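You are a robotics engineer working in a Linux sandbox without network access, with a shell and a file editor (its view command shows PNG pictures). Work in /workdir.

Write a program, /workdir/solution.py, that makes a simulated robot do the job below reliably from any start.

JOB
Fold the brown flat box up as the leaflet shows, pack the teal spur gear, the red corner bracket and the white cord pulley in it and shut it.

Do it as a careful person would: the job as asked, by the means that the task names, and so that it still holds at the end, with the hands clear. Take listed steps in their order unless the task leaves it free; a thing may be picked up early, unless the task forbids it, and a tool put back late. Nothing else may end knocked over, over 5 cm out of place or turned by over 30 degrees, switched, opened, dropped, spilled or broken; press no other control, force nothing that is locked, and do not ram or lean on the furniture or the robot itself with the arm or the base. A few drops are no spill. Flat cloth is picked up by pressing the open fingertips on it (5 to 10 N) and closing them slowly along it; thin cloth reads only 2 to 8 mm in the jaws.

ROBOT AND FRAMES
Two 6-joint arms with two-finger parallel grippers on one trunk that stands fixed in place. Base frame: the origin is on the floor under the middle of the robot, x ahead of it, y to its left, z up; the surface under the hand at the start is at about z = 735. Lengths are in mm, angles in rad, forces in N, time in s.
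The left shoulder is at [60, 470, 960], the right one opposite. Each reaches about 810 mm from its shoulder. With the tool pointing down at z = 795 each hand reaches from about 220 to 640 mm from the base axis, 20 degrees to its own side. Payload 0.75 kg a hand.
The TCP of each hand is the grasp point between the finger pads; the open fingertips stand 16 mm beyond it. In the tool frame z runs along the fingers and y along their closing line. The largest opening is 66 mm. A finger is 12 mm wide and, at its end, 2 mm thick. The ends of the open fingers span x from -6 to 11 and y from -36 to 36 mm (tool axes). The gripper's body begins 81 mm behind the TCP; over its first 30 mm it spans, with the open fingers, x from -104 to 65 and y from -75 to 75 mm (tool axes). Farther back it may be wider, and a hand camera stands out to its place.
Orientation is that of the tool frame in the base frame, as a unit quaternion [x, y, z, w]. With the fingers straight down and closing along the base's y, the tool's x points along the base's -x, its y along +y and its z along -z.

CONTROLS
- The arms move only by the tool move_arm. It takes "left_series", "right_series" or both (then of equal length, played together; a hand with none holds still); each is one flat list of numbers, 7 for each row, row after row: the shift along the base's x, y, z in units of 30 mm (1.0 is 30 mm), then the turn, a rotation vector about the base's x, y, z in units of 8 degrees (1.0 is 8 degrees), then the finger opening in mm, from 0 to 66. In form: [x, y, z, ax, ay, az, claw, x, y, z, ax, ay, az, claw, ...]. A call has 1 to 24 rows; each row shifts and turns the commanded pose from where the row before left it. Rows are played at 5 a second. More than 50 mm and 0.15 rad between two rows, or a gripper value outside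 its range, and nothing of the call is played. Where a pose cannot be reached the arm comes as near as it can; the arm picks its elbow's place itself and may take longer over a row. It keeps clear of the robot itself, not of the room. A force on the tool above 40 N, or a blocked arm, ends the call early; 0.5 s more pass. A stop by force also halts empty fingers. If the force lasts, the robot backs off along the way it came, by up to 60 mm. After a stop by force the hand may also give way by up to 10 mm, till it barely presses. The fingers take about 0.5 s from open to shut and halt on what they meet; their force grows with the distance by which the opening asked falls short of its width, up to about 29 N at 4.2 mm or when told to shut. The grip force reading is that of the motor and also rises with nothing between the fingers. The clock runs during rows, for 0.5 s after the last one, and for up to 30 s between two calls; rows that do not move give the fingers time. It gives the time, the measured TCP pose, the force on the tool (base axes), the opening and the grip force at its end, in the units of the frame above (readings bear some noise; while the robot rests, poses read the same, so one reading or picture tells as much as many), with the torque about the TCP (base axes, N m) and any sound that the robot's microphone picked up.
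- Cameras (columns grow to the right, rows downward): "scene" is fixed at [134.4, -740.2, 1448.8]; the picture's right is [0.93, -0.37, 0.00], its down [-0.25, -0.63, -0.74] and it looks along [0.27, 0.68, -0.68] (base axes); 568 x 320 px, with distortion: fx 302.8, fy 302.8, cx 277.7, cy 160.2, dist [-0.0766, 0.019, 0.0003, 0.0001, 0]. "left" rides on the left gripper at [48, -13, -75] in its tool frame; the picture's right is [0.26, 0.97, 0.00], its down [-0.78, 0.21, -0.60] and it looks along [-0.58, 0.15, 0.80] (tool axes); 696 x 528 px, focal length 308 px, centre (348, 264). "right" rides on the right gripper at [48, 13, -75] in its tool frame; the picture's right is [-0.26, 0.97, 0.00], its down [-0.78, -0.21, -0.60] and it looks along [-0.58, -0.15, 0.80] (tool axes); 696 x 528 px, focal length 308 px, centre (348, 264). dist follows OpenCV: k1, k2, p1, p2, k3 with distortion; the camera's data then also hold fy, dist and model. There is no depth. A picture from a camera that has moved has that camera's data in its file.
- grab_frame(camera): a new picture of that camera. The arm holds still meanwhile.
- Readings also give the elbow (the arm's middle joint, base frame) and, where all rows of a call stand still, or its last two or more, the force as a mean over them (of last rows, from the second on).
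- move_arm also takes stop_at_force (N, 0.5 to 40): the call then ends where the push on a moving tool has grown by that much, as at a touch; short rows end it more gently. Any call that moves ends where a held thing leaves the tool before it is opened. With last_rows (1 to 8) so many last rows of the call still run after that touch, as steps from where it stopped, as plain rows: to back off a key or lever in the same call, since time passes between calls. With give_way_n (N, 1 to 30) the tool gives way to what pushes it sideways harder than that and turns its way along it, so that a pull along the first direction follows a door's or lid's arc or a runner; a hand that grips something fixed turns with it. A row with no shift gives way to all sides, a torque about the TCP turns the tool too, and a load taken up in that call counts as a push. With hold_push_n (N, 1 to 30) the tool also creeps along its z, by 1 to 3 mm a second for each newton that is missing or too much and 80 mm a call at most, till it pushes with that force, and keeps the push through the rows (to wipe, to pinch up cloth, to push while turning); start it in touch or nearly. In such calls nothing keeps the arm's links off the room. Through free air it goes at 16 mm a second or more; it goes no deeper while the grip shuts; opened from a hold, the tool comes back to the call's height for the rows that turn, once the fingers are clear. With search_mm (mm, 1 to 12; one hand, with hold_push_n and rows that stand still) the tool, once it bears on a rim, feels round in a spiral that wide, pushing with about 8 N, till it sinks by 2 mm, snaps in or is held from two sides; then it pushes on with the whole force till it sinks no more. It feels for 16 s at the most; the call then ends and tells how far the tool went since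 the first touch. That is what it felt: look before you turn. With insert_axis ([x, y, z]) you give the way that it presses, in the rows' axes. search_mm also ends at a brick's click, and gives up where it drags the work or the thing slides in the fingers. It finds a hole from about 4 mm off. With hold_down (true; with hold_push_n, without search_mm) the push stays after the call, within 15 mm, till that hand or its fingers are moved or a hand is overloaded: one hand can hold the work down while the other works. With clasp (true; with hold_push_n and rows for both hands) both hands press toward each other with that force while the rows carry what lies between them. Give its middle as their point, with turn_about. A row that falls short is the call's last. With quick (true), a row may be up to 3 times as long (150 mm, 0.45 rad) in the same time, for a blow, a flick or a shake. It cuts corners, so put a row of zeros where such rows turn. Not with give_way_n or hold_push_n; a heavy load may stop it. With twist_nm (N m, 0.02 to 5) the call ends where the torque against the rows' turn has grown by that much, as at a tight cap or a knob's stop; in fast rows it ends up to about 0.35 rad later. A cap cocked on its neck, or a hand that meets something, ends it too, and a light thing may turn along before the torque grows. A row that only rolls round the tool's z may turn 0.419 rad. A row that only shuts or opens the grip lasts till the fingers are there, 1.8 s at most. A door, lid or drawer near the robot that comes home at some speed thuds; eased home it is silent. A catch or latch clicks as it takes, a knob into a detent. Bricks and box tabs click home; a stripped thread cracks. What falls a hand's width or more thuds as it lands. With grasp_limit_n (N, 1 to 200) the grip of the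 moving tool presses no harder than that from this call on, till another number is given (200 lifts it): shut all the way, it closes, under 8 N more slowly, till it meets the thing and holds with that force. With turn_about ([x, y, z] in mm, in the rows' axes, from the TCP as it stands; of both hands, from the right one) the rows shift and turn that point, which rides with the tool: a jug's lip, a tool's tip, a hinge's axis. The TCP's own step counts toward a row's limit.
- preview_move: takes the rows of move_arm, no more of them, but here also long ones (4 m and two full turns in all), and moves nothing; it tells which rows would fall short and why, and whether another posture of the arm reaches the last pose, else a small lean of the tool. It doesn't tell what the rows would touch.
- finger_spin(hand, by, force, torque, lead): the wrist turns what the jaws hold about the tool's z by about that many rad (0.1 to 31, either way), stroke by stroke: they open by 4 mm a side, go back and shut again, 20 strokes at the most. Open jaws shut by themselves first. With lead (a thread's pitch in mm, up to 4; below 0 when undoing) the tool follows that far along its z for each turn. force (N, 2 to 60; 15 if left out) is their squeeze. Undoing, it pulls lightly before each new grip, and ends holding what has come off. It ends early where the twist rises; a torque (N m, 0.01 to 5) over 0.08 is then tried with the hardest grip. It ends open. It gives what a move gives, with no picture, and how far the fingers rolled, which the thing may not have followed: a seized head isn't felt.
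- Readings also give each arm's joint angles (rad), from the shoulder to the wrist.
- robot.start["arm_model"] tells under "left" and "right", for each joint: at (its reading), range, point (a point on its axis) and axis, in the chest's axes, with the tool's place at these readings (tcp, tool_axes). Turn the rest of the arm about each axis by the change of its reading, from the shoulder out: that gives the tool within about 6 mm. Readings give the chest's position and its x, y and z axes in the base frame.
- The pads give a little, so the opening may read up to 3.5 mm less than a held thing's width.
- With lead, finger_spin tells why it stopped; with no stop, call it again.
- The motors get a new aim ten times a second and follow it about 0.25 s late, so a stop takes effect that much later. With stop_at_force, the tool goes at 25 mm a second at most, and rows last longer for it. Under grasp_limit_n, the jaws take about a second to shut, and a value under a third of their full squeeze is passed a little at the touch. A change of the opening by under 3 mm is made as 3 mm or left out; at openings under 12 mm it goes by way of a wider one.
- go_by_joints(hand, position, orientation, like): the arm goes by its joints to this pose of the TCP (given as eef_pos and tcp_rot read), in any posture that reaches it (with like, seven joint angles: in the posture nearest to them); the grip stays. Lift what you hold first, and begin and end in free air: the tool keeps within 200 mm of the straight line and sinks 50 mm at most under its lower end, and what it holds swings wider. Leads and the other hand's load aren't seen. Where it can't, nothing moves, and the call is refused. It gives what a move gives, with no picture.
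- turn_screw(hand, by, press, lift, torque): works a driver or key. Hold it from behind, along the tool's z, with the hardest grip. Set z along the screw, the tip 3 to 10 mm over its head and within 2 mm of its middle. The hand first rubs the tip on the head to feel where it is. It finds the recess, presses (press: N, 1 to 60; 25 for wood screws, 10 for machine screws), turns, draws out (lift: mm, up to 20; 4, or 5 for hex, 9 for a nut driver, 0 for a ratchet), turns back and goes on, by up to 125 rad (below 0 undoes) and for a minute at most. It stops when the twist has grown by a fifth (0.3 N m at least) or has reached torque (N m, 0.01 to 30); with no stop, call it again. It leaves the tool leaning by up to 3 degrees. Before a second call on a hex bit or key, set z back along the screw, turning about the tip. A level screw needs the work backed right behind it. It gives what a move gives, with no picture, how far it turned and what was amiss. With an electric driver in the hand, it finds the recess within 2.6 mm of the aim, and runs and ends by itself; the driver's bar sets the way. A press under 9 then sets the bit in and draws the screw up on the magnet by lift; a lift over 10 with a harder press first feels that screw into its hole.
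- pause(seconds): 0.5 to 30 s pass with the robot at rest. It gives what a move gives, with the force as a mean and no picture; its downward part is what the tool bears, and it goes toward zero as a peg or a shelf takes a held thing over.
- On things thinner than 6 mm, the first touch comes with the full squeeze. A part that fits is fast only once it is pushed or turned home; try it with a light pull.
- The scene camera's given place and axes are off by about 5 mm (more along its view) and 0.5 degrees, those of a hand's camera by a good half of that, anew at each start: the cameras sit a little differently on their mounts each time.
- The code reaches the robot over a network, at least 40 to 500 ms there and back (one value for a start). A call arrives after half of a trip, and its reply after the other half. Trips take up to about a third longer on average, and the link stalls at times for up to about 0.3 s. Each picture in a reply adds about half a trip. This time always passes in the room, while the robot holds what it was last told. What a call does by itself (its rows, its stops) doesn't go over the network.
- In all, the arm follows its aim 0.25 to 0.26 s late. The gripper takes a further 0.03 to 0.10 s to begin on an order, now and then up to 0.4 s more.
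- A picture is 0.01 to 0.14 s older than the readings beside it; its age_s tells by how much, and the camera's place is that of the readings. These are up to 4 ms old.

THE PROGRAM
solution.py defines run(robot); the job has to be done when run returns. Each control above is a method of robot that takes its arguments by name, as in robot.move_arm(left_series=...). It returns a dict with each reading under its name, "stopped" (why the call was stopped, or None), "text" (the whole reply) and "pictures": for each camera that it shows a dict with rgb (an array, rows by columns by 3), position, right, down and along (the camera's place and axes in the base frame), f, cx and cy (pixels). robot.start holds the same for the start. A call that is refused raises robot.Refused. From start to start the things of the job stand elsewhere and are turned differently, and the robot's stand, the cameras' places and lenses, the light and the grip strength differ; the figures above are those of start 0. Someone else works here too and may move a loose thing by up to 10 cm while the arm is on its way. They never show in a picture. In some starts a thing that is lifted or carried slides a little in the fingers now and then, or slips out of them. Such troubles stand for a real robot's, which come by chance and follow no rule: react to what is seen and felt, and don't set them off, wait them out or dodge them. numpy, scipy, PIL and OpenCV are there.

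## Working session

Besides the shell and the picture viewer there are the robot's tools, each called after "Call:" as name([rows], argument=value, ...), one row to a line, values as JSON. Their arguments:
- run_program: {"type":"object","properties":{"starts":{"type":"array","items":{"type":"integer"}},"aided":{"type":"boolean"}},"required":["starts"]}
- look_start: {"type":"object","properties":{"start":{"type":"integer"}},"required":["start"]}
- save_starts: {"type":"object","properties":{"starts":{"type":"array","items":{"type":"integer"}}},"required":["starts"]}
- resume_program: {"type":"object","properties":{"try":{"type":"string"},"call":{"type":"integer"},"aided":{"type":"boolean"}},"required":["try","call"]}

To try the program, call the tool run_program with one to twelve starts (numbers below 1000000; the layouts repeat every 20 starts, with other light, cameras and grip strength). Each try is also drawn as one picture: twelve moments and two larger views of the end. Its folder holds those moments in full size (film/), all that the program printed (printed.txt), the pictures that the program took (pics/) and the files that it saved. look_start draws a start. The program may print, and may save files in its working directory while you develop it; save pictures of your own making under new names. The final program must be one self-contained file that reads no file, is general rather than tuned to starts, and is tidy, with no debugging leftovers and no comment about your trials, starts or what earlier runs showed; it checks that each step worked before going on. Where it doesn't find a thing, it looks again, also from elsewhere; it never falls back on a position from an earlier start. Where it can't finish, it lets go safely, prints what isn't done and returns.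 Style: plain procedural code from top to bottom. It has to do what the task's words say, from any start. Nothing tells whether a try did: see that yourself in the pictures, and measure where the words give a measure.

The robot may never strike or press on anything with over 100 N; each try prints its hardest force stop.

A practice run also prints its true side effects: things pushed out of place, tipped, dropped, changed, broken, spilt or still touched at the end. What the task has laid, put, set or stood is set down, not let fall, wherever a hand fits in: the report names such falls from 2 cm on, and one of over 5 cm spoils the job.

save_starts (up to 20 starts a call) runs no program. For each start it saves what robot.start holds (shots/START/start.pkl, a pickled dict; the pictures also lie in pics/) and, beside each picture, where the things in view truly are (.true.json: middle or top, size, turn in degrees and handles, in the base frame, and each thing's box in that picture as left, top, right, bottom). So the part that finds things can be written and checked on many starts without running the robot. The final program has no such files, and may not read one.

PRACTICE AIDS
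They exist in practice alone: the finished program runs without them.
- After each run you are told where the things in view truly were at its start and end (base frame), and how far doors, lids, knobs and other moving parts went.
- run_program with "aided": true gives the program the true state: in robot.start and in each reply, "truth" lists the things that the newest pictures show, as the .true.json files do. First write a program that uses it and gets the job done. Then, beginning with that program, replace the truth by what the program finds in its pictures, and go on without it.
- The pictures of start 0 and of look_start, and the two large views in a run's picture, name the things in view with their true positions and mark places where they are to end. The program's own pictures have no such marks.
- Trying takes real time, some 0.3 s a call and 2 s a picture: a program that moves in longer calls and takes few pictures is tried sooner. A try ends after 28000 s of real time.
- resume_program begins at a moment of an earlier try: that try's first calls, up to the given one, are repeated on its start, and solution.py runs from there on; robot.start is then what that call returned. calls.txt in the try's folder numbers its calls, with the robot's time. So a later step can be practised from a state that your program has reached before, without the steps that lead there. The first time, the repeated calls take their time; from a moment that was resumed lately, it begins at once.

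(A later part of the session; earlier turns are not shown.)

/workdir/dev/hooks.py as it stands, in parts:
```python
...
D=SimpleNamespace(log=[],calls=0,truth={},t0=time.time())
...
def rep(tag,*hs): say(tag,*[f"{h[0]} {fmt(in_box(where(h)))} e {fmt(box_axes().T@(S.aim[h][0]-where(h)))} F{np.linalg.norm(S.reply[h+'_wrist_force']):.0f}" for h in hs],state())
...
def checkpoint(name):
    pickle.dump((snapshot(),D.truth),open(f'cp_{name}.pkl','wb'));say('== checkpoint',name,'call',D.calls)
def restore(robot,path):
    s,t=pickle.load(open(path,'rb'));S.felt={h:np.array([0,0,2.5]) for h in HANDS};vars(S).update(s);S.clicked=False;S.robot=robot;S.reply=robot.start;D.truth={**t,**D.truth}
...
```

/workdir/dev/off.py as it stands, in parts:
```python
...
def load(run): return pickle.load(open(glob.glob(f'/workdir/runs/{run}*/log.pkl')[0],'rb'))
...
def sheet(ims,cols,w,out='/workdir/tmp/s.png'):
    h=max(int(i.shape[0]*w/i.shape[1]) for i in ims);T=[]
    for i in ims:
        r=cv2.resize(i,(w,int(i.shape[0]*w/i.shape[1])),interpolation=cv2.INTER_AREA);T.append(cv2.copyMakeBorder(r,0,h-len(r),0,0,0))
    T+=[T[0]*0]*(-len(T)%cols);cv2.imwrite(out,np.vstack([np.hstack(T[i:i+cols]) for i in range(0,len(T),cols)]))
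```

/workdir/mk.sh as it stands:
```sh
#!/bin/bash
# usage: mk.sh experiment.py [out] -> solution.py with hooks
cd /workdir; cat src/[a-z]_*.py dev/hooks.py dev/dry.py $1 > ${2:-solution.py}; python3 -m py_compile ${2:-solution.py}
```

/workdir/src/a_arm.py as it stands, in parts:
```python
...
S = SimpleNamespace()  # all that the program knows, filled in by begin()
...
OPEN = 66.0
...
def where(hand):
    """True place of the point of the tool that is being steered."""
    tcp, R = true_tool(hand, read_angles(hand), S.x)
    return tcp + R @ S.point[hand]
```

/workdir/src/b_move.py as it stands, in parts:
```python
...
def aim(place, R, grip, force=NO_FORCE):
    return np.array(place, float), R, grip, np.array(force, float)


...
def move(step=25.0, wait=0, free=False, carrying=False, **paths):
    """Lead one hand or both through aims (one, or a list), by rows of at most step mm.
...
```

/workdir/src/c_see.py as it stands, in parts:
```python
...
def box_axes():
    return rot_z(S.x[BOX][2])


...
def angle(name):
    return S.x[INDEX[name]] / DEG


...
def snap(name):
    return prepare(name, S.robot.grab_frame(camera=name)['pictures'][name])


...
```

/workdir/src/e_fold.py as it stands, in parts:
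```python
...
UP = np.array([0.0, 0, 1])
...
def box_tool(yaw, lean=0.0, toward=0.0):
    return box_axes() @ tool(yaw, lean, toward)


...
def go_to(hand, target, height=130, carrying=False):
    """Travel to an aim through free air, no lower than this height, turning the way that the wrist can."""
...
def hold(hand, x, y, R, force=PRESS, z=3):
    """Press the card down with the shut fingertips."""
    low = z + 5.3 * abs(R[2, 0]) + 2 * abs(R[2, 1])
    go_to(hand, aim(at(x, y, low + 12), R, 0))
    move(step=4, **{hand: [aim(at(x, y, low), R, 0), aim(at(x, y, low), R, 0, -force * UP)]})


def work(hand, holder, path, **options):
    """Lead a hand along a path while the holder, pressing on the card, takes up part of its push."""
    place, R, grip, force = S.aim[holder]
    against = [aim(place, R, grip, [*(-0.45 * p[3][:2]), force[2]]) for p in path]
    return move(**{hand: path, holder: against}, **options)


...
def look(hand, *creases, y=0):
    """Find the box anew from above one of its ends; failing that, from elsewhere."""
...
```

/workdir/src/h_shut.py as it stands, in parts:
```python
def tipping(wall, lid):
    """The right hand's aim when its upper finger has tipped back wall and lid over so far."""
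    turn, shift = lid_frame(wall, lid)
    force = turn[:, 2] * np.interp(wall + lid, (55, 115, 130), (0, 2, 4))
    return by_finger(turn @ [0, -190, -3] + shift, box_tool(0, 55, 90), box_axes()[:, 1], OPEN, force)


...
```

Call:
resume_program(try="052_start17", call=62, aided=true)

```text
start 17: the program ran to its end; ended at 100 s after 13 calls; force stops 0; side effects: none; picture: runs/053_start17/film.png
truly, at the start (base frame, mm): brown flat box middle [413.0, -158.0, 736.0], turned 151.0 degrees; teal spur gear middle [469.0, 140.0, 743.0], turned 29.0 degrees; brown flat box inside top [412.0, -160.0, 738.0], turned 151.0 degrees; red corner bracket middle [257.0, 184.0, 743.0], turned 136.0 degrees; white cord pulley middle [305.0, 79.0, 743.0], turned -4.0 degrees; brown flat box back wall middle [357.0, -257.0, 736.0], turned to -0.0 degrees (shut 90.0, open 0.0); brown flat box right side middle [310.0, -100.0, 736.0], turned to 0.0 degrees (shut 90.0, open 0.0); brown flat box left side middle [516.0, -216.0, 736.0], turned to 0.0 degrees (shut 90.0, open 0.0); brown flat box front wall middle [468.0, -59.0, 736.0], turned to -0.0 degrees (shut 90.0, open 0.0); brown flat box left back ear middle [460.0, -314.0, 736.0], turned to 0.0 degrees (shut 90.0, open 0.0); brown flat box right front ear middle [365.0, -2.0, 736.0], turned to -0.0 degrees (shut 90.0, open 0.0); brown flat box wall top middle [483.0, -33.0, 736.0], turned to -0.0 degrees (shut 90.0, open 0.0); brown flat box lid middle [304.0, -351.0, 736.0], turned to 0.0 degrees (shut 90.0, open 0.0); brown flat box left front ear middle [571.0, -118.0, 736.0], turned to -0.0 degrees (shut 90.0, open 0.0); brown flat box inner wall middle [497.0, -8.0, 736.0], turned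 to -0.0 degrees (shut 90.0, open 0.0); brown flat box left lid wing middle [396.0, -407.0, 736.0], turned to 0.0 degrees (shut 90.0, open 0.0)
truly, at the end (base frame, mm): brown flat box middle [413.0, -158.0, 736.0], turned 151.0 degrees; teal spur gear middle [469.0, 140.0, 743.0], turned 29.0 degrees; brown flat box inside top [412.0, -160.0, 738.0], turned 151.0 degrees; red corner bracket middle [257.0, 184.0, 743.0], turned 136.0 degrees; white cord pulley middle [508.0, 210.0, 743.0], turned 23.0 degrees; brown flat box inner wall middle [497.0, -8.0, 736.0], turned to -0.0 degrees (shut 90.0, open 0.0); brown flat box lid middle [304.0, -351.0, 736.0], turned to 0.0 degrees (shut 90.0, open 0.0); brown flat box right lid wing middle [208.0, -301.0, 736.0], turned to 0.0 degrees (shut 90.0, open 0.0); brown flat box wall top middle [483.0, -33.0, 736.0], turned to -0.0 degrees (shut 90.0, open 0.0); brown flat box back wall middle [357.0, -257.0, 736.0], turned to -0.0 degrees (shut 90.0, open 0.0); brown flat box right back ear middle [255.0, -198.0, 736.0], turned to 0.0 degrees (shut 90.0, open 0.0); brown flat box lid flap middle [253.0, -441.0, 736.0], turned to 0.0 degrees (shut 90.0, open 0.0); brown flat box front wall middle [468.0, -59.0, 736.0], turned to -0.0 degrees (shut 90.0, open 0.0); brown flat box left lid wing middle [396.0, -407.0, 736.0], turned to 0.0 degrees (shut 90.0, open 0.0); brown flat box left back ear middle [460.0, -314.0, 736.0], turned to 0.0 degrees (shut 90.0, open 0.0); brown flat box right side middle [310.0, -100.0, 736.0], turned to 0.0 degrees (shut 90.0, open 0.0)
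truly, parts that move: brown flat box back wall turns from 90 (shut) to 0 (open) degrees: -0 at the start, -0 to -0 on the way, -0 at the end; brown flat box right side turns from 90 (shut) to 0 (open) degrees: 0 at the start, 0 to 0 on the way, 0 at the end; brown flat box left side turns from 90 (shut) to 0 (open) degrees: 0 at the start, 0 to 0 on the way, 0 at the end; brown flat box front wall turns from 90 (shut) to 0 (open) degrees: -0 at the start, -0 to -0 on the way, -0 at the end; brown flat box left back ear turns from 90 (shut) to 0 (open) degrees: 0 at the start, 0 to 0 on the way, 0 at the end; brown flat box right front ear turns from 90 (shut) to 0 (open) degrees: -0 at the start, -0 to -0 on the way, -0 at the end; brown flat box wall top turns from 90 (shut) to 0 (open) degrees: -0 at the start, -0 to -0 on the way, -0 at the end; brown flat box lid turns from 90 (shut) to 0 (open) degrees: 0 at the start, 0 to 0 on the way, 0 at the end
```

```bash
cd /workdir && cat runs/053_start17/dbg.txt | cut -c1-200; cat > tmp/a.py <<'E'
exec(open('dev/off.py').read())
L=load('053_start17')
sheet([np.ascontiguousarray(e['pic']['rgb'][80:420,100:600,::-1]) for e in L[:6]],3,500)
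E
python3 tmp/a.py
```

```text
  take over left 7.1,-4.4,9.7
  take over right 1.0,0.6,2.5
opened 507.7,207.7,737.3 51.3 [509.0, 211.0, 744.0] 2 True
4 506.5,209.2,738.0 51.3 [508.0, 211.0, 743.0] 0 True
8 506.2,207.7,741.8 51.3 [508.0, 210.0, 743.0] 0 True
12 507.1,207.1,747.2 51.3 [508.0, 210.0, 743.0] 0 True
20 505.5,208.1,752.6 51.3 [508.0, 210.0, 743.0] 0 True
35 508.6,206.1,770.9 51.3 [508.0, 210.0, 743.0] 0 True
80 509.0,205.7,816.8 51.3 [508.0, 210.0, 743.0] 0 True
real 66 calls 13
```

View /workdir/tmp/s.png

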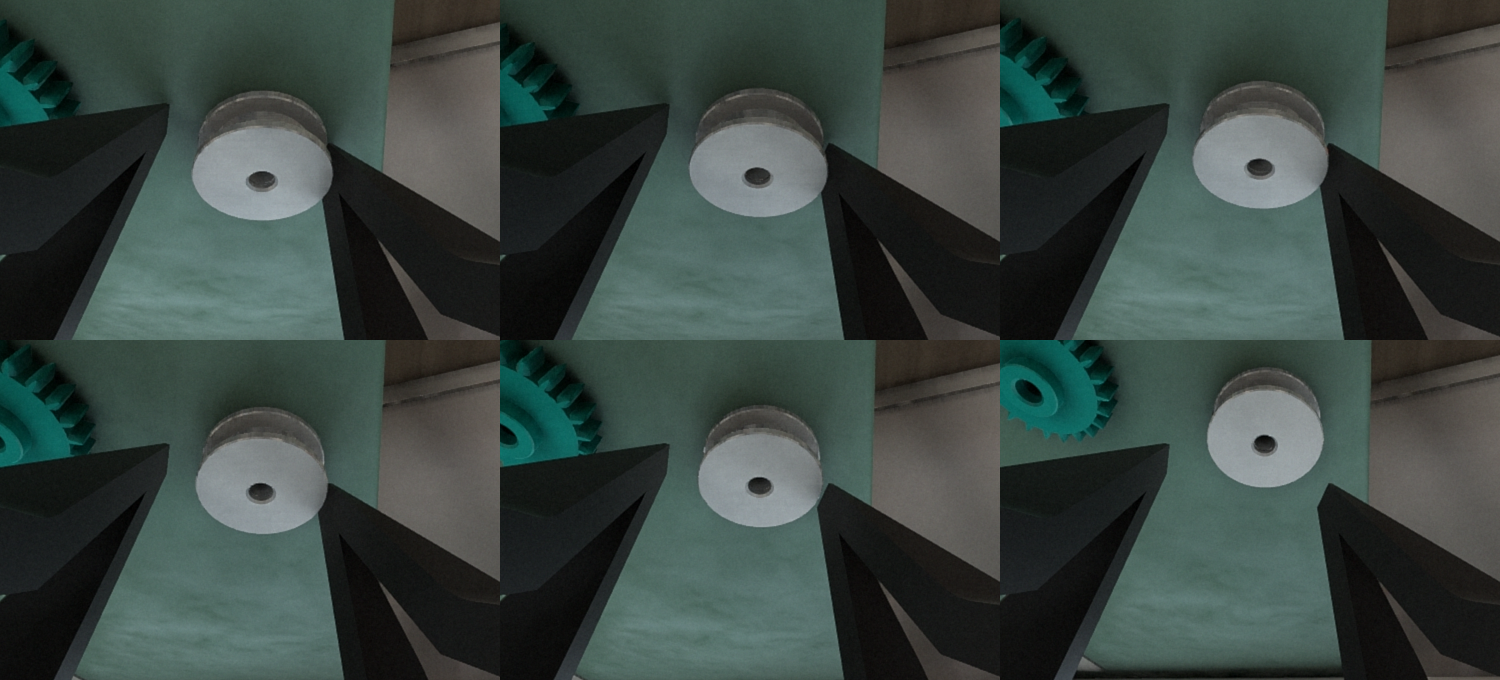

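```bash
cd /workdir && sed -n '/STEP 9/,$p' runs/052_start4/dbg.txt | sed -e 's/FS8[0-9]?* NS8[0-9]?* //; s/FFE[0-9]*?* //; s/FBE[0-9]*?* //; s/NFE[0-9]*?* //; s/NBE[0-9]*?* //g' | cut -c1-250; echo; sed -n '/STEP 5/,/STEP 6/p' runs/052_start0/dbg.txt | sed -e 's/FS8[0-9]?* NS8[0-9]?* //; s/FFE[0-9]*?* //; s/FBE[0-9]*?* //; s/NFE[0-9]*?* //; s/NBE[0-9]*?* //g' | cut -c1-220
```

```text
#### STEP 9 shut the lid t 1140.3 real 1302
look left True 74 E[369.4,-21.1,-0.7 FW90 WT90 IW90 BW38 L17 FW95 NW98 FL58] T[369,-25,-1 FS89 NS89 FFE90 FBE87? NFE90 FW90 WT91 IW88 BW39? L15 FW98 NW97 FL56]
behind r -0.3,-300.7,75.3 e 0.3,1.4,0.9 F7 l 1.7,82.0,55.2 e -1.7,2.5,2.5 F20 T[369,-25,-1 FW90 WT91 IW88 BW39? L15 FW98 NW97 FL56]
upright r -1.7,-84.3,71.6 e 1.7,0.2,1.7 F10 l 1.8,81.9,55.2 e -1.8,2.6,2.4 F18 T[369,-25,-1 FW90 WT91 IW88 BW90 L28 FW98 NW97 FL56?]
tipped r 0.3,-68.8,50.7 e -0.3,5.3,4.9 F14 l 1.9,82.0,55.2 e -1.9,2.5,2.4 F19 T[369,-25,-1 FW90 WT91 IW88 BW90 L61 FW98 NW97? FL56]
eased r -0.5,-70.0,47.5 e 0.8,1.2,3.2 F7 l 1.8,81.9,55.2 e -1.8,2.6,2.4 F18 T[369,-25,-1 FW90 WT91 IW88 BW90 L64 FW98 NW97? FL56]
off r -2.7,-73.0,42.4 e 3.0,4.2,8.3 F2 l 0.1,143.4,79.0 e -0.1,1.1,0.6 F10 T[370,44,-1 tilt8 FW90 WT91 IW88 BW60 L36 FW98 NW97 FL56?]
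above r -0.9,-76.3,40.8 e 1.2,7.5,9.9 F3 l -0.1,53.6,151.6 e 0.1,1.9,0.1 F3 T[369,84,-3 FS90 NS90 FW90? WT80 IW99 BW42 L28 FW98 NW97 FL56]
taken r -1.4,-76.3,40.5 e 1.7,7.5,10.2 F3 l 0.6,65.8,101.9 e -0.6,-0.9,1.7 F15 T[369,84,-3 FS90 NS90 FW90? WT80 IW99 BW42 L28 FW98 NW97 FL56]
braced r -0.6,-68.7,68.0 e 0.6,-0.4,1.1 F7 l 0.6,65.9,102.0 e -0.6,-0.9,1.6 F13 T[369,84,-3 FS90 NS90 FW90? WT80 IW99 BW42 L28 FW98 NW97 FL56]
('flap', 81, 36.6) r -4.3,-63.4,69.2 e 4.3,-5.6,-0.1 F5 l -6.1,56.7,97.1 e 6.1,4.8,3.0 F13 T[369,84,-3 FS90 NS90 FW90? WT80 IW99 BW42 L28 FW98 NW97 FL56]
('flap', 97, 33.5) r -5.9,-61.8,69.9 e 5.9,-7.3,-0.9 F6 l -8.2,48.7,98.7 e 8.2,9.8,-0.1 F12 T[369,84,-3 FS90 NS90 FW90? WT80 IW99 BW42 L28 FW98 NW97 FL56]
('flap', 106, 30.7) r -5.8,-61.5,69.9 e 5.8,-7.5,-0.9 F6 l -8.3,47.5,99.8 e 8.3,9.2,-1.6 F13 T[369,84,-3 FS90 NS90 FW90? WT80 IW99 BW42 L28 FW98 NW97 FL56]
in r -5.7,-61.2,70.1 e 5.7,-7.8,-1.1 F5 l -8.0,52.9,70.3 e 8.0,9.6,-2.8 F4 T[369,84,-3 FS90 NS90 FW90? WT80 IW99 BW42 L28 FW98 NW97 FL56]
freed r -5.9,-61.9,69.4 e 5.9,-7.2,-0.3 F7 l -1.7,83.3,64.7 e 1.7,-0.6,2.3 F12 T[369,84,-3 FS90 NS90 FW90 WT80 IW99 BW42 L28 FW98 NW97 FL56?]
('pressed', 1) r -5.6,-61.8,69.5 e 5.6,-7.3,-0.4 F7 l 1.6,86.1,47.6 e -1.6,-0.2,-0.1 F10 T[369,84,-3 FS90 NS90 FW90 WT80 IW99 BW42 L28 FW98 NW97 FL56?]
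('pressed', 3) r -5.4,-61.8,69.5 e 5.4,-7.3,-0.4 F7 l 1.2,86.3,45.3 e -1.2,-0.4,2.2 F8 T[369,84,-3 FS90 NS90 FW90 WT80 IW99 BW42 L28 FW98 NW97 FL56?]
CL shut
  scan 88.0 -> {'back wall': 66, 'lid': 0} 36943.0
  scan 88.0 -> {'back wall': 66, 'lid': 0} 37140.0
  scan 88.0 -> {'back wall': 54, 'lid': 0} 41557.0
look left True 74 E[367.5,85.3,-2.2 FW90 WT90 IW90 BW48 L22 FW96 NW98 FL60] T[369,84,-3 FS90 NS90 FFE90? FBE86 NFE90? FW90? WT80 IW99 BW42 L28 FW98 NW97 FL56]
behind r -0.2,-283.6,89.4 e 0.2,2.2,0.6 F5 l 0.7,81.1,55.4 e -0.7,3.4,2.2 F17 T[369,84,-3 FS90 NS90 FW90 WT83 IW96 BW42? L28 FW98 NW97 FL56]
upright r -2.2,-79.2,67.9 e 2.2,-0.4,3.0 F10 l 0.8,80.9,55.3 e -0.8,3.6,2.4 F16 T[369,84,-3 FS90? NS90? FW90 WT87 IW93 BW84 L45 FW98 NW97 FL56?]
tipped r -2.1,-66.0,50.2 e 2.1,2.4,5.3 F14 l 0.8,80.9,55.1 e -0.8,3.6,2.5 F19 T[369,84,-3 FS90? NS90? FW90 WT87 IW93 BW90 L61 FW98 NW97? FL56]
eased r -2.1,-67.1,45.9 e 0.1,1.2,4.3 F6 l 0.8,80.9,55.1 e -0.8,3.6,2.5 F17 T[369,84,-3 FS90? NS90? FW90 WT87 IW92 BW90 L66 FW98 NW97? FL56]
off r -2.9,-67.4,45.4 e 0.8,1.5,4.8 F6 l 0.5,143.5,78.8 e -0.5,1.0,0.8 F9 T[369,84,-3 FS90? NS90? FW90 WT87 IW92 BW90 L67 FW98 NW97? FL56]
above r -3.2,-68.0,44.4 e 1.2,2.0,5.8 F6 l -1.3,53.2,151.6 e 1.3,2.2,0.1 F3 T[368,84,-3 FW90? WT87 IW92 BW90 L68 FW98 NW97 FL56]
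taken r -3.9,-68.0,43.5 e 1.8,2.1,6.7 F4 l 0.7,65.9,102.9 e -0.7,-1.0,0.7 F11 T[368,84,-3 FW90 WT87 IW92 BW90 L69 FW98 NW97? FL56]
braced r -2.0,-67.9,68.3 e 2.0,-1.2,0.7 F10 l 0.6,66.2,103.1 e -0.6,-1.2,0.5 F10 T[368,84,-3 FW90 WT87 IW92 BW90 L69 FW98 NW97? FL56]
('flap', 81, 37.5) r -3.0,-66.9,68.0 e 3.0,-2.1,1.0 F10 l -0.5,61.1,97.5 e 0.5,0.4,2.6 F7 T[368,84,-3 FW90 WT87 IW92 BW89 L70 FW98 NW97? FL85]
('flap', 97, 34.1) r -2.7,-66.8,68.1 e 2.7,-2.2,0.9 F9 l -1.5,56.0,98.0 e 1.5,2.5,0.6 F8 T[367,85,-2 FW90 WT87 IW92 BW88 L72 FW98 NW97? FL104]
('flap', 106, 31.6) r -2.5,-66.8,67.9 e 2.5,-2.2,1.1 F7 l -0.3,53.6,100.2 e 0.3,3.1,-2.0 F5 T[368,87,-3 FW90 WT87 IW92 BW86 L73 FW98 NW97? FL112]
in r -2.8,-66.4,68.0 e 2.8,-2.6,1.0 F8 l -0.9,59.6,68.3 e 0.9,3.0,-0.8 F5 T[368,86,-2 FW90 WT87 IW92 BW87 L84 FW98 NW97? FL116]
freed r -4.3,-65.3,68.5 e 4.3,-3.7,0.5 F8 l -1.0,80.2,66.0 e 1.0,2.5,1.0 F10 T[368,92,-3 FW90 WT87 IW92 BW87 L83 FW98 NW97? FL92]
('pressed', 1) r -4.2,-65.0,68.6 e 4.2,-4.1,0.4 F7 l 1.4,84.0,46.3 e -1.4,1.8,1.2 F10 T[368,92,-3 FW90 WT87 IW92 BW88 L92 FW98 NW97? FL87]
('pressed', 3) r -4.2,-64.8,68.7 e 4.2,-4.3,0.3 F7 l 1.7,84.0,45.8 e -1.7,1.9,1.6 F5 T[368,92,-3 FW90 WT87 IW92 BW88 L93 FW98 NW97? FL87]
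CL shut
look left True 78 E[367.3,95.8,-2.6 FW90 WT90 IW90 BW87 L96 FW96 NW98 FL70] T[368,92,-3 FS89 NS89 FFE90 FBE90? NFE90 FW90 WT87 IW92 BW88? L93 FW98 NW97 FL87]
#### RESULT 9 True E[367.3,95.8,-2.6 FW90 WT90 IW90 BW87 L96 FW96 NW98 FL70] T[368,92,-3 FS89 NS89 FFE90 FBE90? NFE90 FW90 WT87 IW92 BW88? L93 FW98 NW97 FL87]
== checkpoint s9 call 518
real 1556 calls 518

#### STEP 5 roll the front wall in t 607.7 real 633
look left True 81 E[365.9,-15.8,0.7 NBE87] T[366,-14,1 FS86 NS83 FFE87 FBE87? NFE87 NBE87]
land l 1.1,166.9,3.0 e -1.1,-2.2,-0.0 F17 r 1.9,-41.1,5.5 e -1.9,-2.9,-1.5 F29 T[367,-12,1 NBE87]
raised l 1.4,148.5,44.8 e -1.4,0.9,-3.0 F16 r 2.0,-41.3,5.5 e -2.0,-2.7,-1.5 F29 T[368,-12,1 WT15 IW36]
lifted l -0.4,169.7,47.1 e 0.4,2.9,0.6 F12 T[368,-12,1 WT2 IW15]
first leg l 45.9,183.5,28.5 e -0.9,1.2,-2.9 F10 r 2.1,-41.3,5.5 e -2.1,-2.7,-1.5 F31 T[368,-12,0 WT14 IW38]
('leg', 0.0) l 46.6,60.1,84.7 e -1.6,-0.2,2.7 F12 r 2.1,-41.3,5.6 e -2.1,-2.7,-1.6 F29 T[368,-12,0 FW90 WT15 IW35]
('leg', 62.2) l 42.7,70.0,51.8 e 2.3,4.3,1.9 F10 r 2.1,-41.2,5.6 e -2.1,-2.8,-1.6 F29 T[368,-12,0 FW90 WT18 IW69]
('leg', 34.2) l 45.8,72.3,25.9 e -0.8,1.0,-13.1 F28 r 2.3,-41.2,5.4 e -2.3,-2.8,-1.4 F30 T[368,-12,0 FW90 WT24 IW116]
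('shut', 18.0) l 46.3,80.9,24.3 e -1.3,2.1,-15.7 F10 T[368,-12,0 FW90 WT41 IW121]
  ! 273 stopped in row 13 (left hand): the held thing left the tool; the commanded pose is now the measured one stopped in row 13 (left hand): the held thing left the tool; the commanded pose is now the measured one
  take over left 3.6,-7.1,15.4
  take over right 3.9,4.9,5.9
('shut', 26.6) l 35.2,74.6,2.7 e 9.8,8.4,5.9 F24 T[364,-15,1 FW90 WT22 IW133]
('shut', 37.4) l 33.8,72.0,3.5 e 11.2,11.0,5.1 F26 T[361,-13,2 FW86 WT14 IW123]
TROUBLE roll_front_wall () the front wall is not between the fingers T[361,-13,2 FW86 WT14 IW123]
  lag miss left 3.8,-1.8,3.7 -0.5,0.1,0.2
look left True 91 E[361.3,-36.3,0.1 FW49 WT28 IW64] T[362,-36,0 FS88 NS86 FFE87 FBE87? NFE87 FW51 WT15 IW76]
  lag miss right 3.1,2.4,3.1 0.1,0.1,0.1
  ! 289 stopped in row 24 (left hand): the held thing left the tool; the commanded pose is now the measured one stopped in row 24 (left hand): the held thing left the tool; the commanded pose is now the measured one
  take over left 5.0,-7.6,19.7
  take over right 3.0,4.6,6.0
('leg', 30.4) l 41.0,74.6,4.4 e 4.0,-1.3,8.5 F4 r 0.0,-43.2,5.7 e -0.0,-0.8,-1.7 F34 T[364,-34,0 FW90 WT33 IW121]
('shut', 8.4) l 40.8,84.8,3.6 e 4.2,-1.8,5.0 F17 T[364,-34,0 FW90 WT58 IW122]
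  lag miss right 1.7,3.3,4.5 0.5,0.2,-0.2
on top l 47.0,90.4,6.1 e -2.0,-5.6,2.5 F7 r -61.1,86.7,61.2 e -0.9,-1.6,-4.2 F17 T[368,-27,-1 tilt1 FW90 WT60 IW119]
('press', 20, 8.4) l 47.1,90.6,6.0 e -2.1,-5.8,2.6 F7 r -61.0,86.8,61.1 e -1.0,-1.7,-4.1 F29 T[368,-27,-1 tilt1 FW90 WT61 IW119]
('press', 20, 14.5) l 46.2,88.8,6.0 e -1.2,-4.0,2.6 F5 r -60.4,86.5,59.9 e -1.6,-1.4,-2.9 F27 T[368,-27,-1 FW90 WT70 IW104]
('press', 20, 8.2) l 46.3,89.9,6.2 e -1.3,-5.1,2.4 F14 r -60.3,85.9,59.6 e -1.7,-0.8,-2.6 F28 T[367,-28,-2 FW90 WT72 IW108]
  ! 299 None heard: click, click
('press', 20, 14.2) l 47.0,88.7,6.4 e -2.0,-3.9,2.2 F12 r -60.4,85.8,58.6 e -1.6,-0.7,-1.6 F27 T[367,-28,-2 FW90 WT82 IW97]
open l 45.7,83.5,7.1 e -0.7,-2.5,1.5 F13 r -60.5,80.6,58.8 e -1.5,-1.1,-1.8 F13 T[367,-28,-2 tilt1 FW90 WT82 IW97]
home r -60.2,81.7,58.4 e -1.8,-2.2,-1.4 F28 T[367,-27,-2 tilt1 FW90 WT84 IW95]
CL front wall
  lag miss left 4.4,-2.8,-1.7 -0.2,0.0,0.2
look left True 76 E[365.4,-27.9,-1.7 FW90 WT90 IW90] T[367,-26,-2 FS89 NS89 FFE90 FBE87? NFE90 FW90 WT85 IW95]
  lag miss left 1.3,4.6,0.1 0.6,-0.1,0.3
#### RESULT 5 True E[365.4,-27.9,-1.7 FW90 WT90 IW90] T[367,-26,-2 FS89? NS89? FFE90? FBE87 NFE90 FW90 WT85 IW95]
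== checkpoint s5 call 309
#### STEP 6 raise the lid t 771.8 real 840
```

```bash
cd /workdir && f(){ sed -e 's/FS[0-9]*?* NS[0-9]*?* //; s/FFE[0-9]*?* //; s/FBE[0-9]*?* //; s/NFE[0-9]*?* //; s/NBE[0-9]*?* //g; s/ FW9[0-9]?* NW[0-9]*?*//'; }; for r in runs/051_start* runs/052_start*; do echo $r | cut -c6-; sed -n '/STEP 9/,$p' $r/dbg.txt | grep -m2 '^eased\|^off' | f | cut -c1-170; done
```

```text
051_start1
eased r 1.8,-68.0,49.9 e -0.1,0.1,1.9 F7 l 0.3,78.3,55.5 e -0.3,1.7,2.2 F20 T[370,-20,-2 FW90 WT86 IW94 BW90 L63 FL56]
off r 1.3,-68.5,49.0 e 0.4,0.7,2.8 F6 l 1.5,139.6,79.0 e -1.5,0.4,-1.4 F9 T[370,-19,-2 FW90 WT86 IW94 BW90 L63 FL56]
051_start10
eased r 0.4,-70.2,46.3 e 1.7,0.9,3.4 F7 l 0.2,79.3,55.9 e -0.2,0.7,1.7 F20 T[374,-15,0 FW90 WT92 IW88 BW90 L67 FL56]
off r 0.5,-70.2,45.9 e 1.6,1.0,3.8 F7 l 0.4,140.5,77.5 e -0.4,-0.5,0.2 F10 T[375,-14,0 FW90 WT92 IW88 BW90 L67 FL56]
051_start13
eased r 2.3,-66.6,47.0 e -0.4,0.4,3.8 F12 l 0.0,78.5,54.5 e -0.0,1.5,3.1 F22 T[374,-15,-1 FW90 WT95 IW85 BW90 L66 FL56]
off r 2.6,-66.6,46.5 e -0.7,0.5,4.3 F9 l 1.4,139.4,80.3 e -1.4,0.6,-2.7 F10 T[374,-15,-1 FW90 WT94 IW85 BW90 L66 FL56]
051_start2
051_start3
eased r 2.6,-69.7,46.3 e -0.2,0.6,3.2 F8 l -1.0,77.4,55.1 e 1.0,2.6,2.5 F20 T[365,-19,-1 FW90 WT89 IW90 BW90 L66 FL57]
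off r 2.4,-70.1,44.5 e 0.0,1.1,5.1 F7 l 1.7,140.4,76.8 e -1.7,-0.4,0.8 F11 T[365,-19,-1 FW90 WT89 IW90 BW90 L68 FL56]
051_start4
051_start5
eased r 0.5,-68.7,47.9 e 0.4,0.3,3.3 F6 l 0.3,78.3,55.3 e -0.3,1.7,2.3 F20 T[374,-17,-1 FW90 WT89 IW90 BW90 L65 FL56]
off r -0.3,-69.3,46.8 e 1.2,0.9,4.5 F5 l 1.4,140.4,77.4 e -1.4,-0.4,0.3 F9 T[374,-16,-1 FW90 WT89 IW90 BW90 L66 FL56]
051_start6
eased r 0.9,-71.1,48.8 e 1.3,1.7,2.3 F6 l -0.4,77.4,53.8 e 0.4,2.6,3.8 F22 T[366,-27,-1 FW90 WT94 IW85 BW90 L62 FL56]
off r 0.3,-71.7,47.5 e 1.9,2.4,3.7 F5 l 0.6,141.1,77.3 e -0.6,-1.1,0.3 F10 T[365,-26,-1 FW90 WT94 IW85 BW90 L63 FL56]
051_start7
eased r 1.2,-67.8,46.4 e -0.1,-0.0,2.3 F12 l -0.3,78.5,52.9 e 0.3,1.5,4.8 F21 T[369,-17,-2 FW90 WT93 IW87 BW90 L66 FL55]
off r -0.6,-69.3,40.2 e 1.7,1.4,8.5 F4 l 3.8,141.9,76.1 e -3.8,-1.9,1.5 F9 T[376,53,-1 tilt8 FW90 WT92 IW87 BW61 L38 FL55?]
051_start9
eased r 0.8,-69.1,47.3 e -0.1,0.4,2.7 F8 l 1.8,78.1,55.3 e -1.8,1.9,2.4 F20 T[375,-13,0 FW90 WT89 IW90 BW90 L66 FL56]
off r -0.2,-69.9,44.3 e 1.0,1.2,5.7 F6 l 1.1,138.8,77.8 e -1.1,1.2,-0.1 F10 T[375,-12,0 FW90 WT89 IW90 BW90 L70 FL54]
052_start0
eased r 0.8,-70.4,46.9 e 0.6,0.7,3.0 F7 l -0.1,80.3,56.4 e 0.1,4.2,1.2 F17 T[369,-34,-2 FW90 WT84 IW95 BW90 L66 FL56]
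off r 0.3,-71.4,45.7 e 1.1,1.6,4.1 F6 l 0.3,142.8,80.2 e -0.3,1.7,-0.6 F10 T[369,-34,-2 FW90 WT84 IW95 BW90 L67 FL56]
052_start11
eased r 1.3,-71.0,46.6 e 1.1,1.2,3.2 F6 l 0.5,83.1,56.0 e -0.5,1.4,1.7 F20 T[375,-27,-3 FW90 WT91 IW89 BW90 L66 FL56]
off r 0.7,-72.3,45.3 e 1.6,2.5,4.5 F5 l -0.2,143.7,80.2 e 0.2,0.8,-0.6 F10 T[375,-27,-3 FW90 WT90 IW89 BW90 L67 FL53]
052_start12
eased r -0.6,-68.8,45.4 e 0.6,0.7,3.9 F6 l 0.5,82.5,56.4 e -0.5,2.0,1.3 F19 T[373,-12,-2 FW90 WT90 IW89 BW90 L67 FL55]
off r -1.2,-69.5,44.7 e 1.2,1.4,4.5 F5 l -0.7,143.5,79.4 e 0.7,1.0,0.2 F9 T[373,-12,-2 FW90 WT90 IW90 BW90 L68 FL53]
052_start14
eased r 1.1,-68.4,46.9 e 0.0,0.4,3.4 F6 l 1.2,82.4,55.9 e -1.2,2.1,1.7 F18 T[380,-17,1 FW90 WT92 IW87 BW90 L66 FL56]
off r 1.0,-68.7,46.2 e 0.1,0.8,4.1 F6 l 0.8,142.9,78.5 e -0.8,1.6,1.1 F11 T[380,-16,1 FW90 WT92 IW87 BW90 L67 FL56]
052_start15
eased r 1.0,-69.1,48.1 e 0.5,0.4,3.6 F5 l 0.9,82.6,56.0 e -0.9,1.9,1.7 F22 T[369,-7,2 FW90 WT92 IW88 BW90 L64 FL57]
off r 0.5,-69.6,47.6 e 1.1,0.9,4.2 F7 l 0.4,144.5,79.6 e -0.4,-0.0,0.0 F10 T[369,-7,2 FW90 WT92 IW88 BW90 L64 FL57]
052_start16
eased r 0.3,-69.0,49.2 e 0.7,0.6,2.6 F7 l 1.2,85.2,53.9 e -1.2,-0.7,3.7 F17 T[388,-18,0 FW90 WT88 IW91 BW90 L63 FL56]
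off r -1.3,-70.0,47.8 e 2.3,1.5,4.0 F4 l -0.1,144.2,79.0 e 0.1,0.3,0.6 F9 T[388,-18,0 FW90 WT88 IW91 BW90 L64 FL56]
052_start17
052_start18
eased r 0.8,-70.7,44.9 e 1.5,1.4,4.2 F8 l 3.0,83.0,55.9 e -3.0,1.5,1.7 F17 T[371,-18,-1 FW90 WT90 IW89 BW90 L68 FL56]
off r 0.6,-70.6,44.4 e 1.6,1.3,4.7 F8 l -0.1,144.3,78.9 e 0.1,0.2,0.7 F10 T[371,-18,-1 FW90 WT90 IW89 BW90 L68 FL56]
052_start19
eased r 1.4,-70.5,48.0 e 0.5,1.1,2.9 F7 l 0.3,83.1,55.3 e -0.3,1.4,2.3 F20 T[370,-15,0 FW90 WT89 IW90 BW90 L64 FL56]
off r 0.6,-71.5,47.2 e 1.2,2.1,3.7 F6 l 1.1,144.8,79.6 e -1.1,-0.3,0.1 F9 T[370,-15,0 FW90 WT89 IW90 BW90 L64 FL56]
052_start2
eased r -0.7,-69.1,45.8 e 0.5,1.1,3.6 F7 l 0.8,82.7,56.3 e -0.8,1.8,1.4 F20 T[373,-19,-2 FW90 WT90 IW89 BW90 L68 FL56]
off r -1.3,-69.6,44.8 e 1.1,1.5,4.6 F6 l 0.9,144.2,78.9 e -0.9,0.3,0.7 F11 T[373,-19,-2 FW90 WT90 IW89 BW90 L69 FL53]
052_start4
eased r -0.5,-70.0,47.5 e 0.8,1.2,3.2 F7 l 1.8,81.9,55.2 e -1.8,2.6,2.4 F18 T[369,-25,-1 FW90 WT91 IW88 BW90 L64 FL56]
off r -2.7,-73.0,42.4 e 3.0,4.2,8.3 F2 l 0.1,143.4,79.0 e -0.1,1.1,0.6 F10 T[370,44,-1 tilt8 FW90 WT91 IW88 BW60 L36 FL56?]
052_start7
eased r -1.2,-67.8,45.6 e 1.5,0.7,5.4 F7 l 1.5,84.2,54.8 e -1.5,0.3,2.8 F16 T[374,-18,-2 FW90 WT86 IW94 BW90 L68 FL55]
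off r -1.5,-68.0,45.3 e 1.8,0.9,5.7 F5 l -1.4,143.9,80.6 e 1.4,0.6,-0.9 F10 T[374,-18,-2 FW90 WT86 IW94 BW90 L68 FL48]
```

```bash
cd /workdir && grep checkpoint runs/052_start4/dbg.txt | tail -2; grep checkpoint runs/051_start7/dbg.txt | tail -2; cat dev/ed.py; python3 - <<'E'
import pickle,glob,numpy as np
# any part or box that moved between two consecutive pictures while no hand could have touched it (steps 0)
for f in sorted(glob.glob('runs/05[12]_start*/log.pkl')):
    L=pickle.load(open(f,'rb'));out=[]
    for n in ('teal spur gear','red corner bracket','white cord pulley'):
        prev=None
        for e in L:
            t=e['truth'].get(n)
            if t and prev is not None and np.linalg.norm(np.subtract(t['centre'],prev))>4: out.append(f"{n.split()[-1][:4]}@{e['call']}:{np.linalg.norm(np.subtract(t['centre'],prev)):.0f}")
            if t: prev=t['centre']
    print(f[5:16],' '.join(out))
E
```

```text
== checkpoint s8 call 467
== checkpoint s9 call 518
== checkpoint s8 call 454
== checkpoint s9 call 482
def sub(f,a,b):
    f='/workdir/'+f;s=open(f).read(); assert s.count(a)==1,(f,a,s.count(a)); open(f,'w').write(s.replace(a,b))
def between(f,a,b,new):
    f='/workdir/'+f;s=open(f).read();i=s.index(a);j=s.index(b,i) if b else len(s);open(f,'w').write(s[:i]+new+s[j:])
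051_start1/ gear@427:334 gear@470:12 brac@412:332 brac@470:12 pull@442:256 pull@470:12
051_start10 gear@414:282 gear@469:13 brac@393:343 brac@469:12 pull@435:258 pull@469:13
051_start13 gear@170:76 gear@453:271 gear@500:9 brac@435:331 brac@500:10 pull@181:81 pull@458:65 pull@472:204 pull@500:11
051_start2/ gear@179:233 brac@65:116
051_start3/ gear@177:56 gear@442:247 gear@485:14 brac@427:354 brac@485:14 pull@65:49 pull@457:204 pull@485:13
051_start4/ brac@65:223 pull@76:52
051_start5/ gear@170:45 gear@435:249 gear@478:11 brac@159:120 brac@417:307 brac@478:10 pull@450:286 pull@478:11
051_start6/ gear@177:72 gear@441:229 gear@484:17 brac@65:243 brac@426:291 brac@484:15 pull@456:248 pull@484:17
051_start7/ gear@426:74 gear@438:314 gear@481:34 brac@65:91 brac@412:278 brac@481:85 pull@453:273 pull@481:26
051_start9/ gear@435:243 gear@478:16 brac@140:68 brac@162:148 brac@420:324 brac@478:15 pull@173:48 pull@450:206 pull@478:16
052_start0/ gear@443:340 gear@491:16 brac@136:79 brac@138:13 brac@157:8 brac@428:371 brac@491:15 pull@464:238 pull@491:15
052_start11 gear@423:242 gear@465:13 brac@408:301 brac@465:12 pull@157:83 pull@438:270 pull@465:13
052_start12 gear@409:263 gear@424:4 gear@451:11 brac@394:409 brac@451:10 pull@146:33 pull@424:269 pull@451:11
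052_start14 gear@76:52 gear@447:254 gear@489:13 brac@65:72 brac@432:286 brac@489:13 pull@187:49 pull@462:276 pull@489:14
052_start15 gear@172:73 gear@445:230 gear@487:9 brac@430:287 brac@487:9 pull@183:92 pull@460:232 pull@487:10
052_start16 gear@414:310 gear@456:8 brac@399:320 brac@456:8 pull@429:283 pull@456:8
052_start17 pull@65:760
052_start18 gear@76:114 gear@466:258 gear@508:15 brac@65:251 brac@451:300 brac@508:15 pull@202:176 pull@481:265 pull@508:15
052_start19 gear@195:34 gear@457:278 gear@499:12 brac@56:57 brac@58:26 brac@71:42 brac@442:295 brac@499:12 pull@82:97 pull@472:222 pull@499:13
052_start2/ gear@179:234 gear@442:343 gear@484:10 brac@65:116 brac@427:295 brac@484:9 pull@457:224 pull@484:9
052_start4/ gear@189:109 gear@451:288 gear@493:39 gear@517:10 brac@65:227 brac@436:319 brac@493:75 brac@517:9 pull@76:53 pull@466:213 pull@493:33 pull@517:10
052_start7/ gear@424:72 gear@436:313 gear@478:11 brac@65:92 brac@410:276 brac@478:10 pull@451:278 pull@478:10
```

```bash
cd /workdir && cat > dev/x15.py <<'E'
def upto_eased():
    ahead = box_axes()[:, 1]
    hold('left', 0, 84.5, box_tool(0, 55, -90), 15, 56)
    wall, lid = angle('back wall'), angle('lid')
    place, R = tipping(wall, lid)[:2]
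    go_to('right', aim(place - 120 * ahead + 30 * UP, R, OPEN), 230)
    bent = min(lid + 12, 58)
    work('right', 'left', [tipping(w, l) for w, l in np.linspace((wall, lid), (90, bent), 12)], step=12)
    rep('upright', 'right', 'left');checkpoint('upright')
    work('right', 'left', [tipping(90, a) for a in np.linspace(bent, 60, 9)[1:]], step=4, wait=1)
    rep('tipped', 'right', 'left')
    move(right=aim(where('right'), S.aim['right'][1], OPEN, 0.7 * ahead - 4.5 * UP))
    rep('eased', 'right', 'left');checkpoint('eased')
def main(robot):
    restore(robot,'/workdir/runs/052_start4/cp_s8.pkl');D.verbose=False
    look('left', y=20);upto_eased()
    ahead = box_axes()[:, 1];place, R = S.aim['left'][:2]
    for y,z in ((0,0),(3,7),(10,9),(18,11),(26,13),(40,17),(60,22)):
        move(step=8, left=aim(place + y * ahead + z * UP, R, 0));rep((y,z),'right','left')
        if y in (0,10): snap('scene');snap('left');snap('right')
E
./mk.sh dev/x15.py
```

```text
(no output)
```

Call:
resume_program(try="052_start4", call=467, aided=true)

```text
start 4: the program ran to its end; ended at 1176 s after 22 calls; force stops 0; side effects: order box lid is still touched; picture: runs/054_start4/film.png
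truly, at the start (base frame, mm): brown flat box middle [474.0, -172.0, 736.0], turned 160.0 degrees; teal spur gear middle [355.0, 204.0, 743.0], turned 53.0 degrees; brown flat box inside top [473.0, -174.0, 738.0], turned 160.0 degrees; red corner bracket middle [306.0, 21.0, 743.0], turned 19.0 degrees; white cord pulley middle [537.0, 82.0, 743.0], turned 159.0 degrees; brown flat box back wall middle [434.0, -279.0, 736.0], turned to -0.0 degrees (shut 90.0, open 0.0); brown flat box right back ear middle [324.0, -237.0, 736.0], turned to 0.0 degrees (shut 90.0, open 0.0); brown flat box right side middle [363.0, -131.0, 736.0], turned to 0.0 degrees (shut 90.0, open 0.0); brown flat box lid middle [397.0, -380.0, 736.0], turned to 0.0 degrees (shut 90.0, open 0.0); brown flat box left back ear middle [545.0, -319.0, 736.0], turned to 0.0 degrees (shut 90.0, open 0.0); brown flat box right lid wing middle [295.0, -345.0, 736.0], turned to 0.0 degrees (shut 90.0, open 0.0); brown flat box left side middle [585.0, -214.0, 736.0], turned to 0.0 degrees (shut 90.0, open 0.0); brown flat box left lid wing middle [496.0, -421.0, 736.0], turned to 0.0 degrees (shut 90.0, open 0.0); brown flat box front wall middle [514.0, -66.0, 736.0], turned to -0.0 degrees (shut 90.0, open 0.0); brown flat box right front ear middle [403.0, -26.0, 736.0], turned to -0.0 degrees (shut 90.0, open 0.0); brown flat box wall top middle [524.0, -38.0, 736.0], turned to -0.0 degrees (shut 90.0, open 0.0)
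truly, at the end (base frame, mm): brown flat box middle [369.0, -25.0, 736.0], turned 179.0 degrees; teal spur gear middle [337.0, -8.0, 746.0], turned 34.0 degrees; brown flat box inside top [369.0, -27.0, 738.0], turned 179.0 degrees; red corner bracket middle [367.0, -62.0, 746.0], turned -1.0 degrees; white cord pulley middle [401.0, -10.0, 746.0], turned 105.0 degrees; brown flat box back wall middle [367.0, -112.0, 763.0], turned to 90.4 degrees (shut 90.0, open 0.0); brown flat box lid flap middle [371.0, 57.0, 841.0], turned to 56.4 degrees (shut 90.0, open 0.0); brown flat box lid middle [369.0, -36.0, 821.0], turned to 66.6 degrees (shut 90.0, open 0.0); brown flat box wall top middle [371.0, 58.0, 789.0], turned to 91.3 degrees (shut 90.0, open 0.0); brown flat box front wall middle [371.0, 62.0, 763.0], turned to 89.5 degrees (shut 90.0, open 0.0); brown flat box inner wall middle [371.0, 55.0, 763.0], turned to 88.0 degrees (shut 90.0, open 0.0); brown flat box right lid wing middle [285.0, -23.0, 804.0], turned to 97.3 degrees (shut 90.0, open 0.0); brown flat box left side middle [461.0, -27.0, 763.0], turned to 89.5 degrees (shut 90.0, open 0.0); brown flat box right side middle [278.0, -23.0, 763.0], turned to 89.4 degrees (shut 90.0, open 0.0); box leaflet middle [754.0, -180.0, 868.0], turned -86.0 degrees
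truly, parts that move: brown flat box back wall turns from 90 (shut) to 0 (open) degrees: -0 at the start, -1.6 to 90.5 on the way, 90.4 at the end; brown flat box right back ear turns from 90 (shut) to 0 (open) degrees: 0 at the start, -24.6 to 146.3 on the way, 90 at the end; brown flat box right side turns from 90 (shut) to 0 (open) degrees: 0 at the start, 0 to 145.2 on the way, 89.4 at the end; brown flat box lid turns from 90 (shut) to 0 (open) degrees: 0 at the start, -0.6 to 66.6 on the way, 66.6 at the end; brown flat box left back ear turns from 90 (shut) to 0 (open) degrees: 0 at the start, -42.3 to 146.9 on the way, 90 at the end; brown flat box right lid wing turns from 90 (shut) to 0 (open) degrees: 0 at the start, -0.1 to 163.2 on the way, 97.3 at the end; brown flat box left side turns from 90 (shut) to 0 (open) degrees: 0 at the start, 0 to 150.4 on the way, 89.5 at the end; brown flat box left lid wing turns from 90 (shut) to 0 (open) degrees: 0 at the start, 0 to 164.4 on the way, 98.1 at the end
```

```bash
cd /workdir && cat > dev/f.sh <<'E'
#!/bin/bash
sed -e 's/FS[0-9]*?* NS[0-9]*?* //; s/FFE[0-9]*?* //; s/FBE[0-9]*?* //; s/NFE[0-9]*?* //; s/NBE[0-9]*?* //g; s/ FW9[0-9]?* NW[0-9]*?*//' | cut -c1-${1:-170}
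E
chmod +x dev/f.sh; dev/f.sh < runs/054_start4/dbg.txt; cat > tmp/a.py <<'E'
exec(open('dev/off.py').read())
L=load('054_start4')
sheet([np.ascontiguousarray(e['pic']['rgb'][...,::-1]) for e in L[-6:]],3,560)
E
python3 tmp/a.py
```

```text
look left True 71 E[369.5,-21.0,-0.6 FW90 WT90 IW90 BW38 L17 FL58] T[369,-25,-1 FS89 NS89 FFE90 FBE87? NFE90 FW90 WT91 IW88 BW39? L15 FW98 NW97 FL56]
upright r -1.8,-84.3,71.0 e 1.8,0.2,2.3 F9 l 2.3,81.5,55.8 e -2.3,3.0,1.9 F18 T[369,-25,-1 FW90 WT91 IW88 BW90 L28 FL56?]
== checkpoint upright call 7
tipped r 0.9,-69.0,50.1 e -0.9,5.4,5.4 F15 l 2.4,81.6,55.7 e -2.4,2.9,1.9 F19 T[369,-25,-1 FW90 WT91 IW88 BW90 L61 FL56]
eased r 0.3,-70.0,46.8 e 0.6,1.1,3.4 F8 l 2.3,81.5,55.8 e -2.3,3.0,1.8 F19 T[369,-25,-1 FW90 WT91 IW88 BW90 L65 FL56]
== checkpoint eased call 9
(0, 0) r -0.4,-70.6,45.9 e 1.2,1.7,4.2 F7 l 2.2,81.2,56.5 e -2.2,3.3,1.1 F2 T[369,-25,-1 FW90 WT91 IW88 BW90 L66 FL56]
(3, 7) r -0.5,-70.8,45.7 e 1.3,1.9,4.4 F6 l 0.6,86.5,65.3 e -0.6,1.0,-0.6 F10 T[369,-25,-1 FW90 WT91 IW88 BW90 L66 FL56]
(10, 9) r -0.6,-70.9,45.6 e 1.4,2.0,4.5 F7 l -0.3,94.3,66.9 e 0.3,0.2,-0.2 F10 T[369,-25,-1 FW90 WT91 IW88 BW90 L66 FL56]
(18, 11) r -0.7,-71.2,45.4 e 1.5,2.2,4.7 F7 l -0.4,100.8,68.4 e 0.4,1.7,0.3 F10 T[369,-25,-1 FW90 WT91 IW88 BW90 L66 FL56]
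(26, 13) r -0.7,-71.3,45.2 e 1.5,2.3,4.9 F6 l -0.9,109.5,70.0 e 0.9,1.0,0.6 F11 T[369,-25,-1 FW90 WT91 IW88 BW90 L66 FL56]
(40, 17) r -0.8,-71.4,45.1 e 1.6,2.4,5.0 F6 l 0.6,123.4,74.5 e -0.6,1.1,0.1 F10 T[369,-25,-1 FW90 WT91 IW88 BW90 L66 FL56]
(60, 22) r -0.9,-71.6,44.9 e 1.7,2.6,5.2 F5 l 0.6,143.0,79.7 e -0.6,1.5,-0.1 F10 T[369,-25,-1 FW90 WT91 IW88 BW90 L67 FL56]
real 1198 calls 22
```

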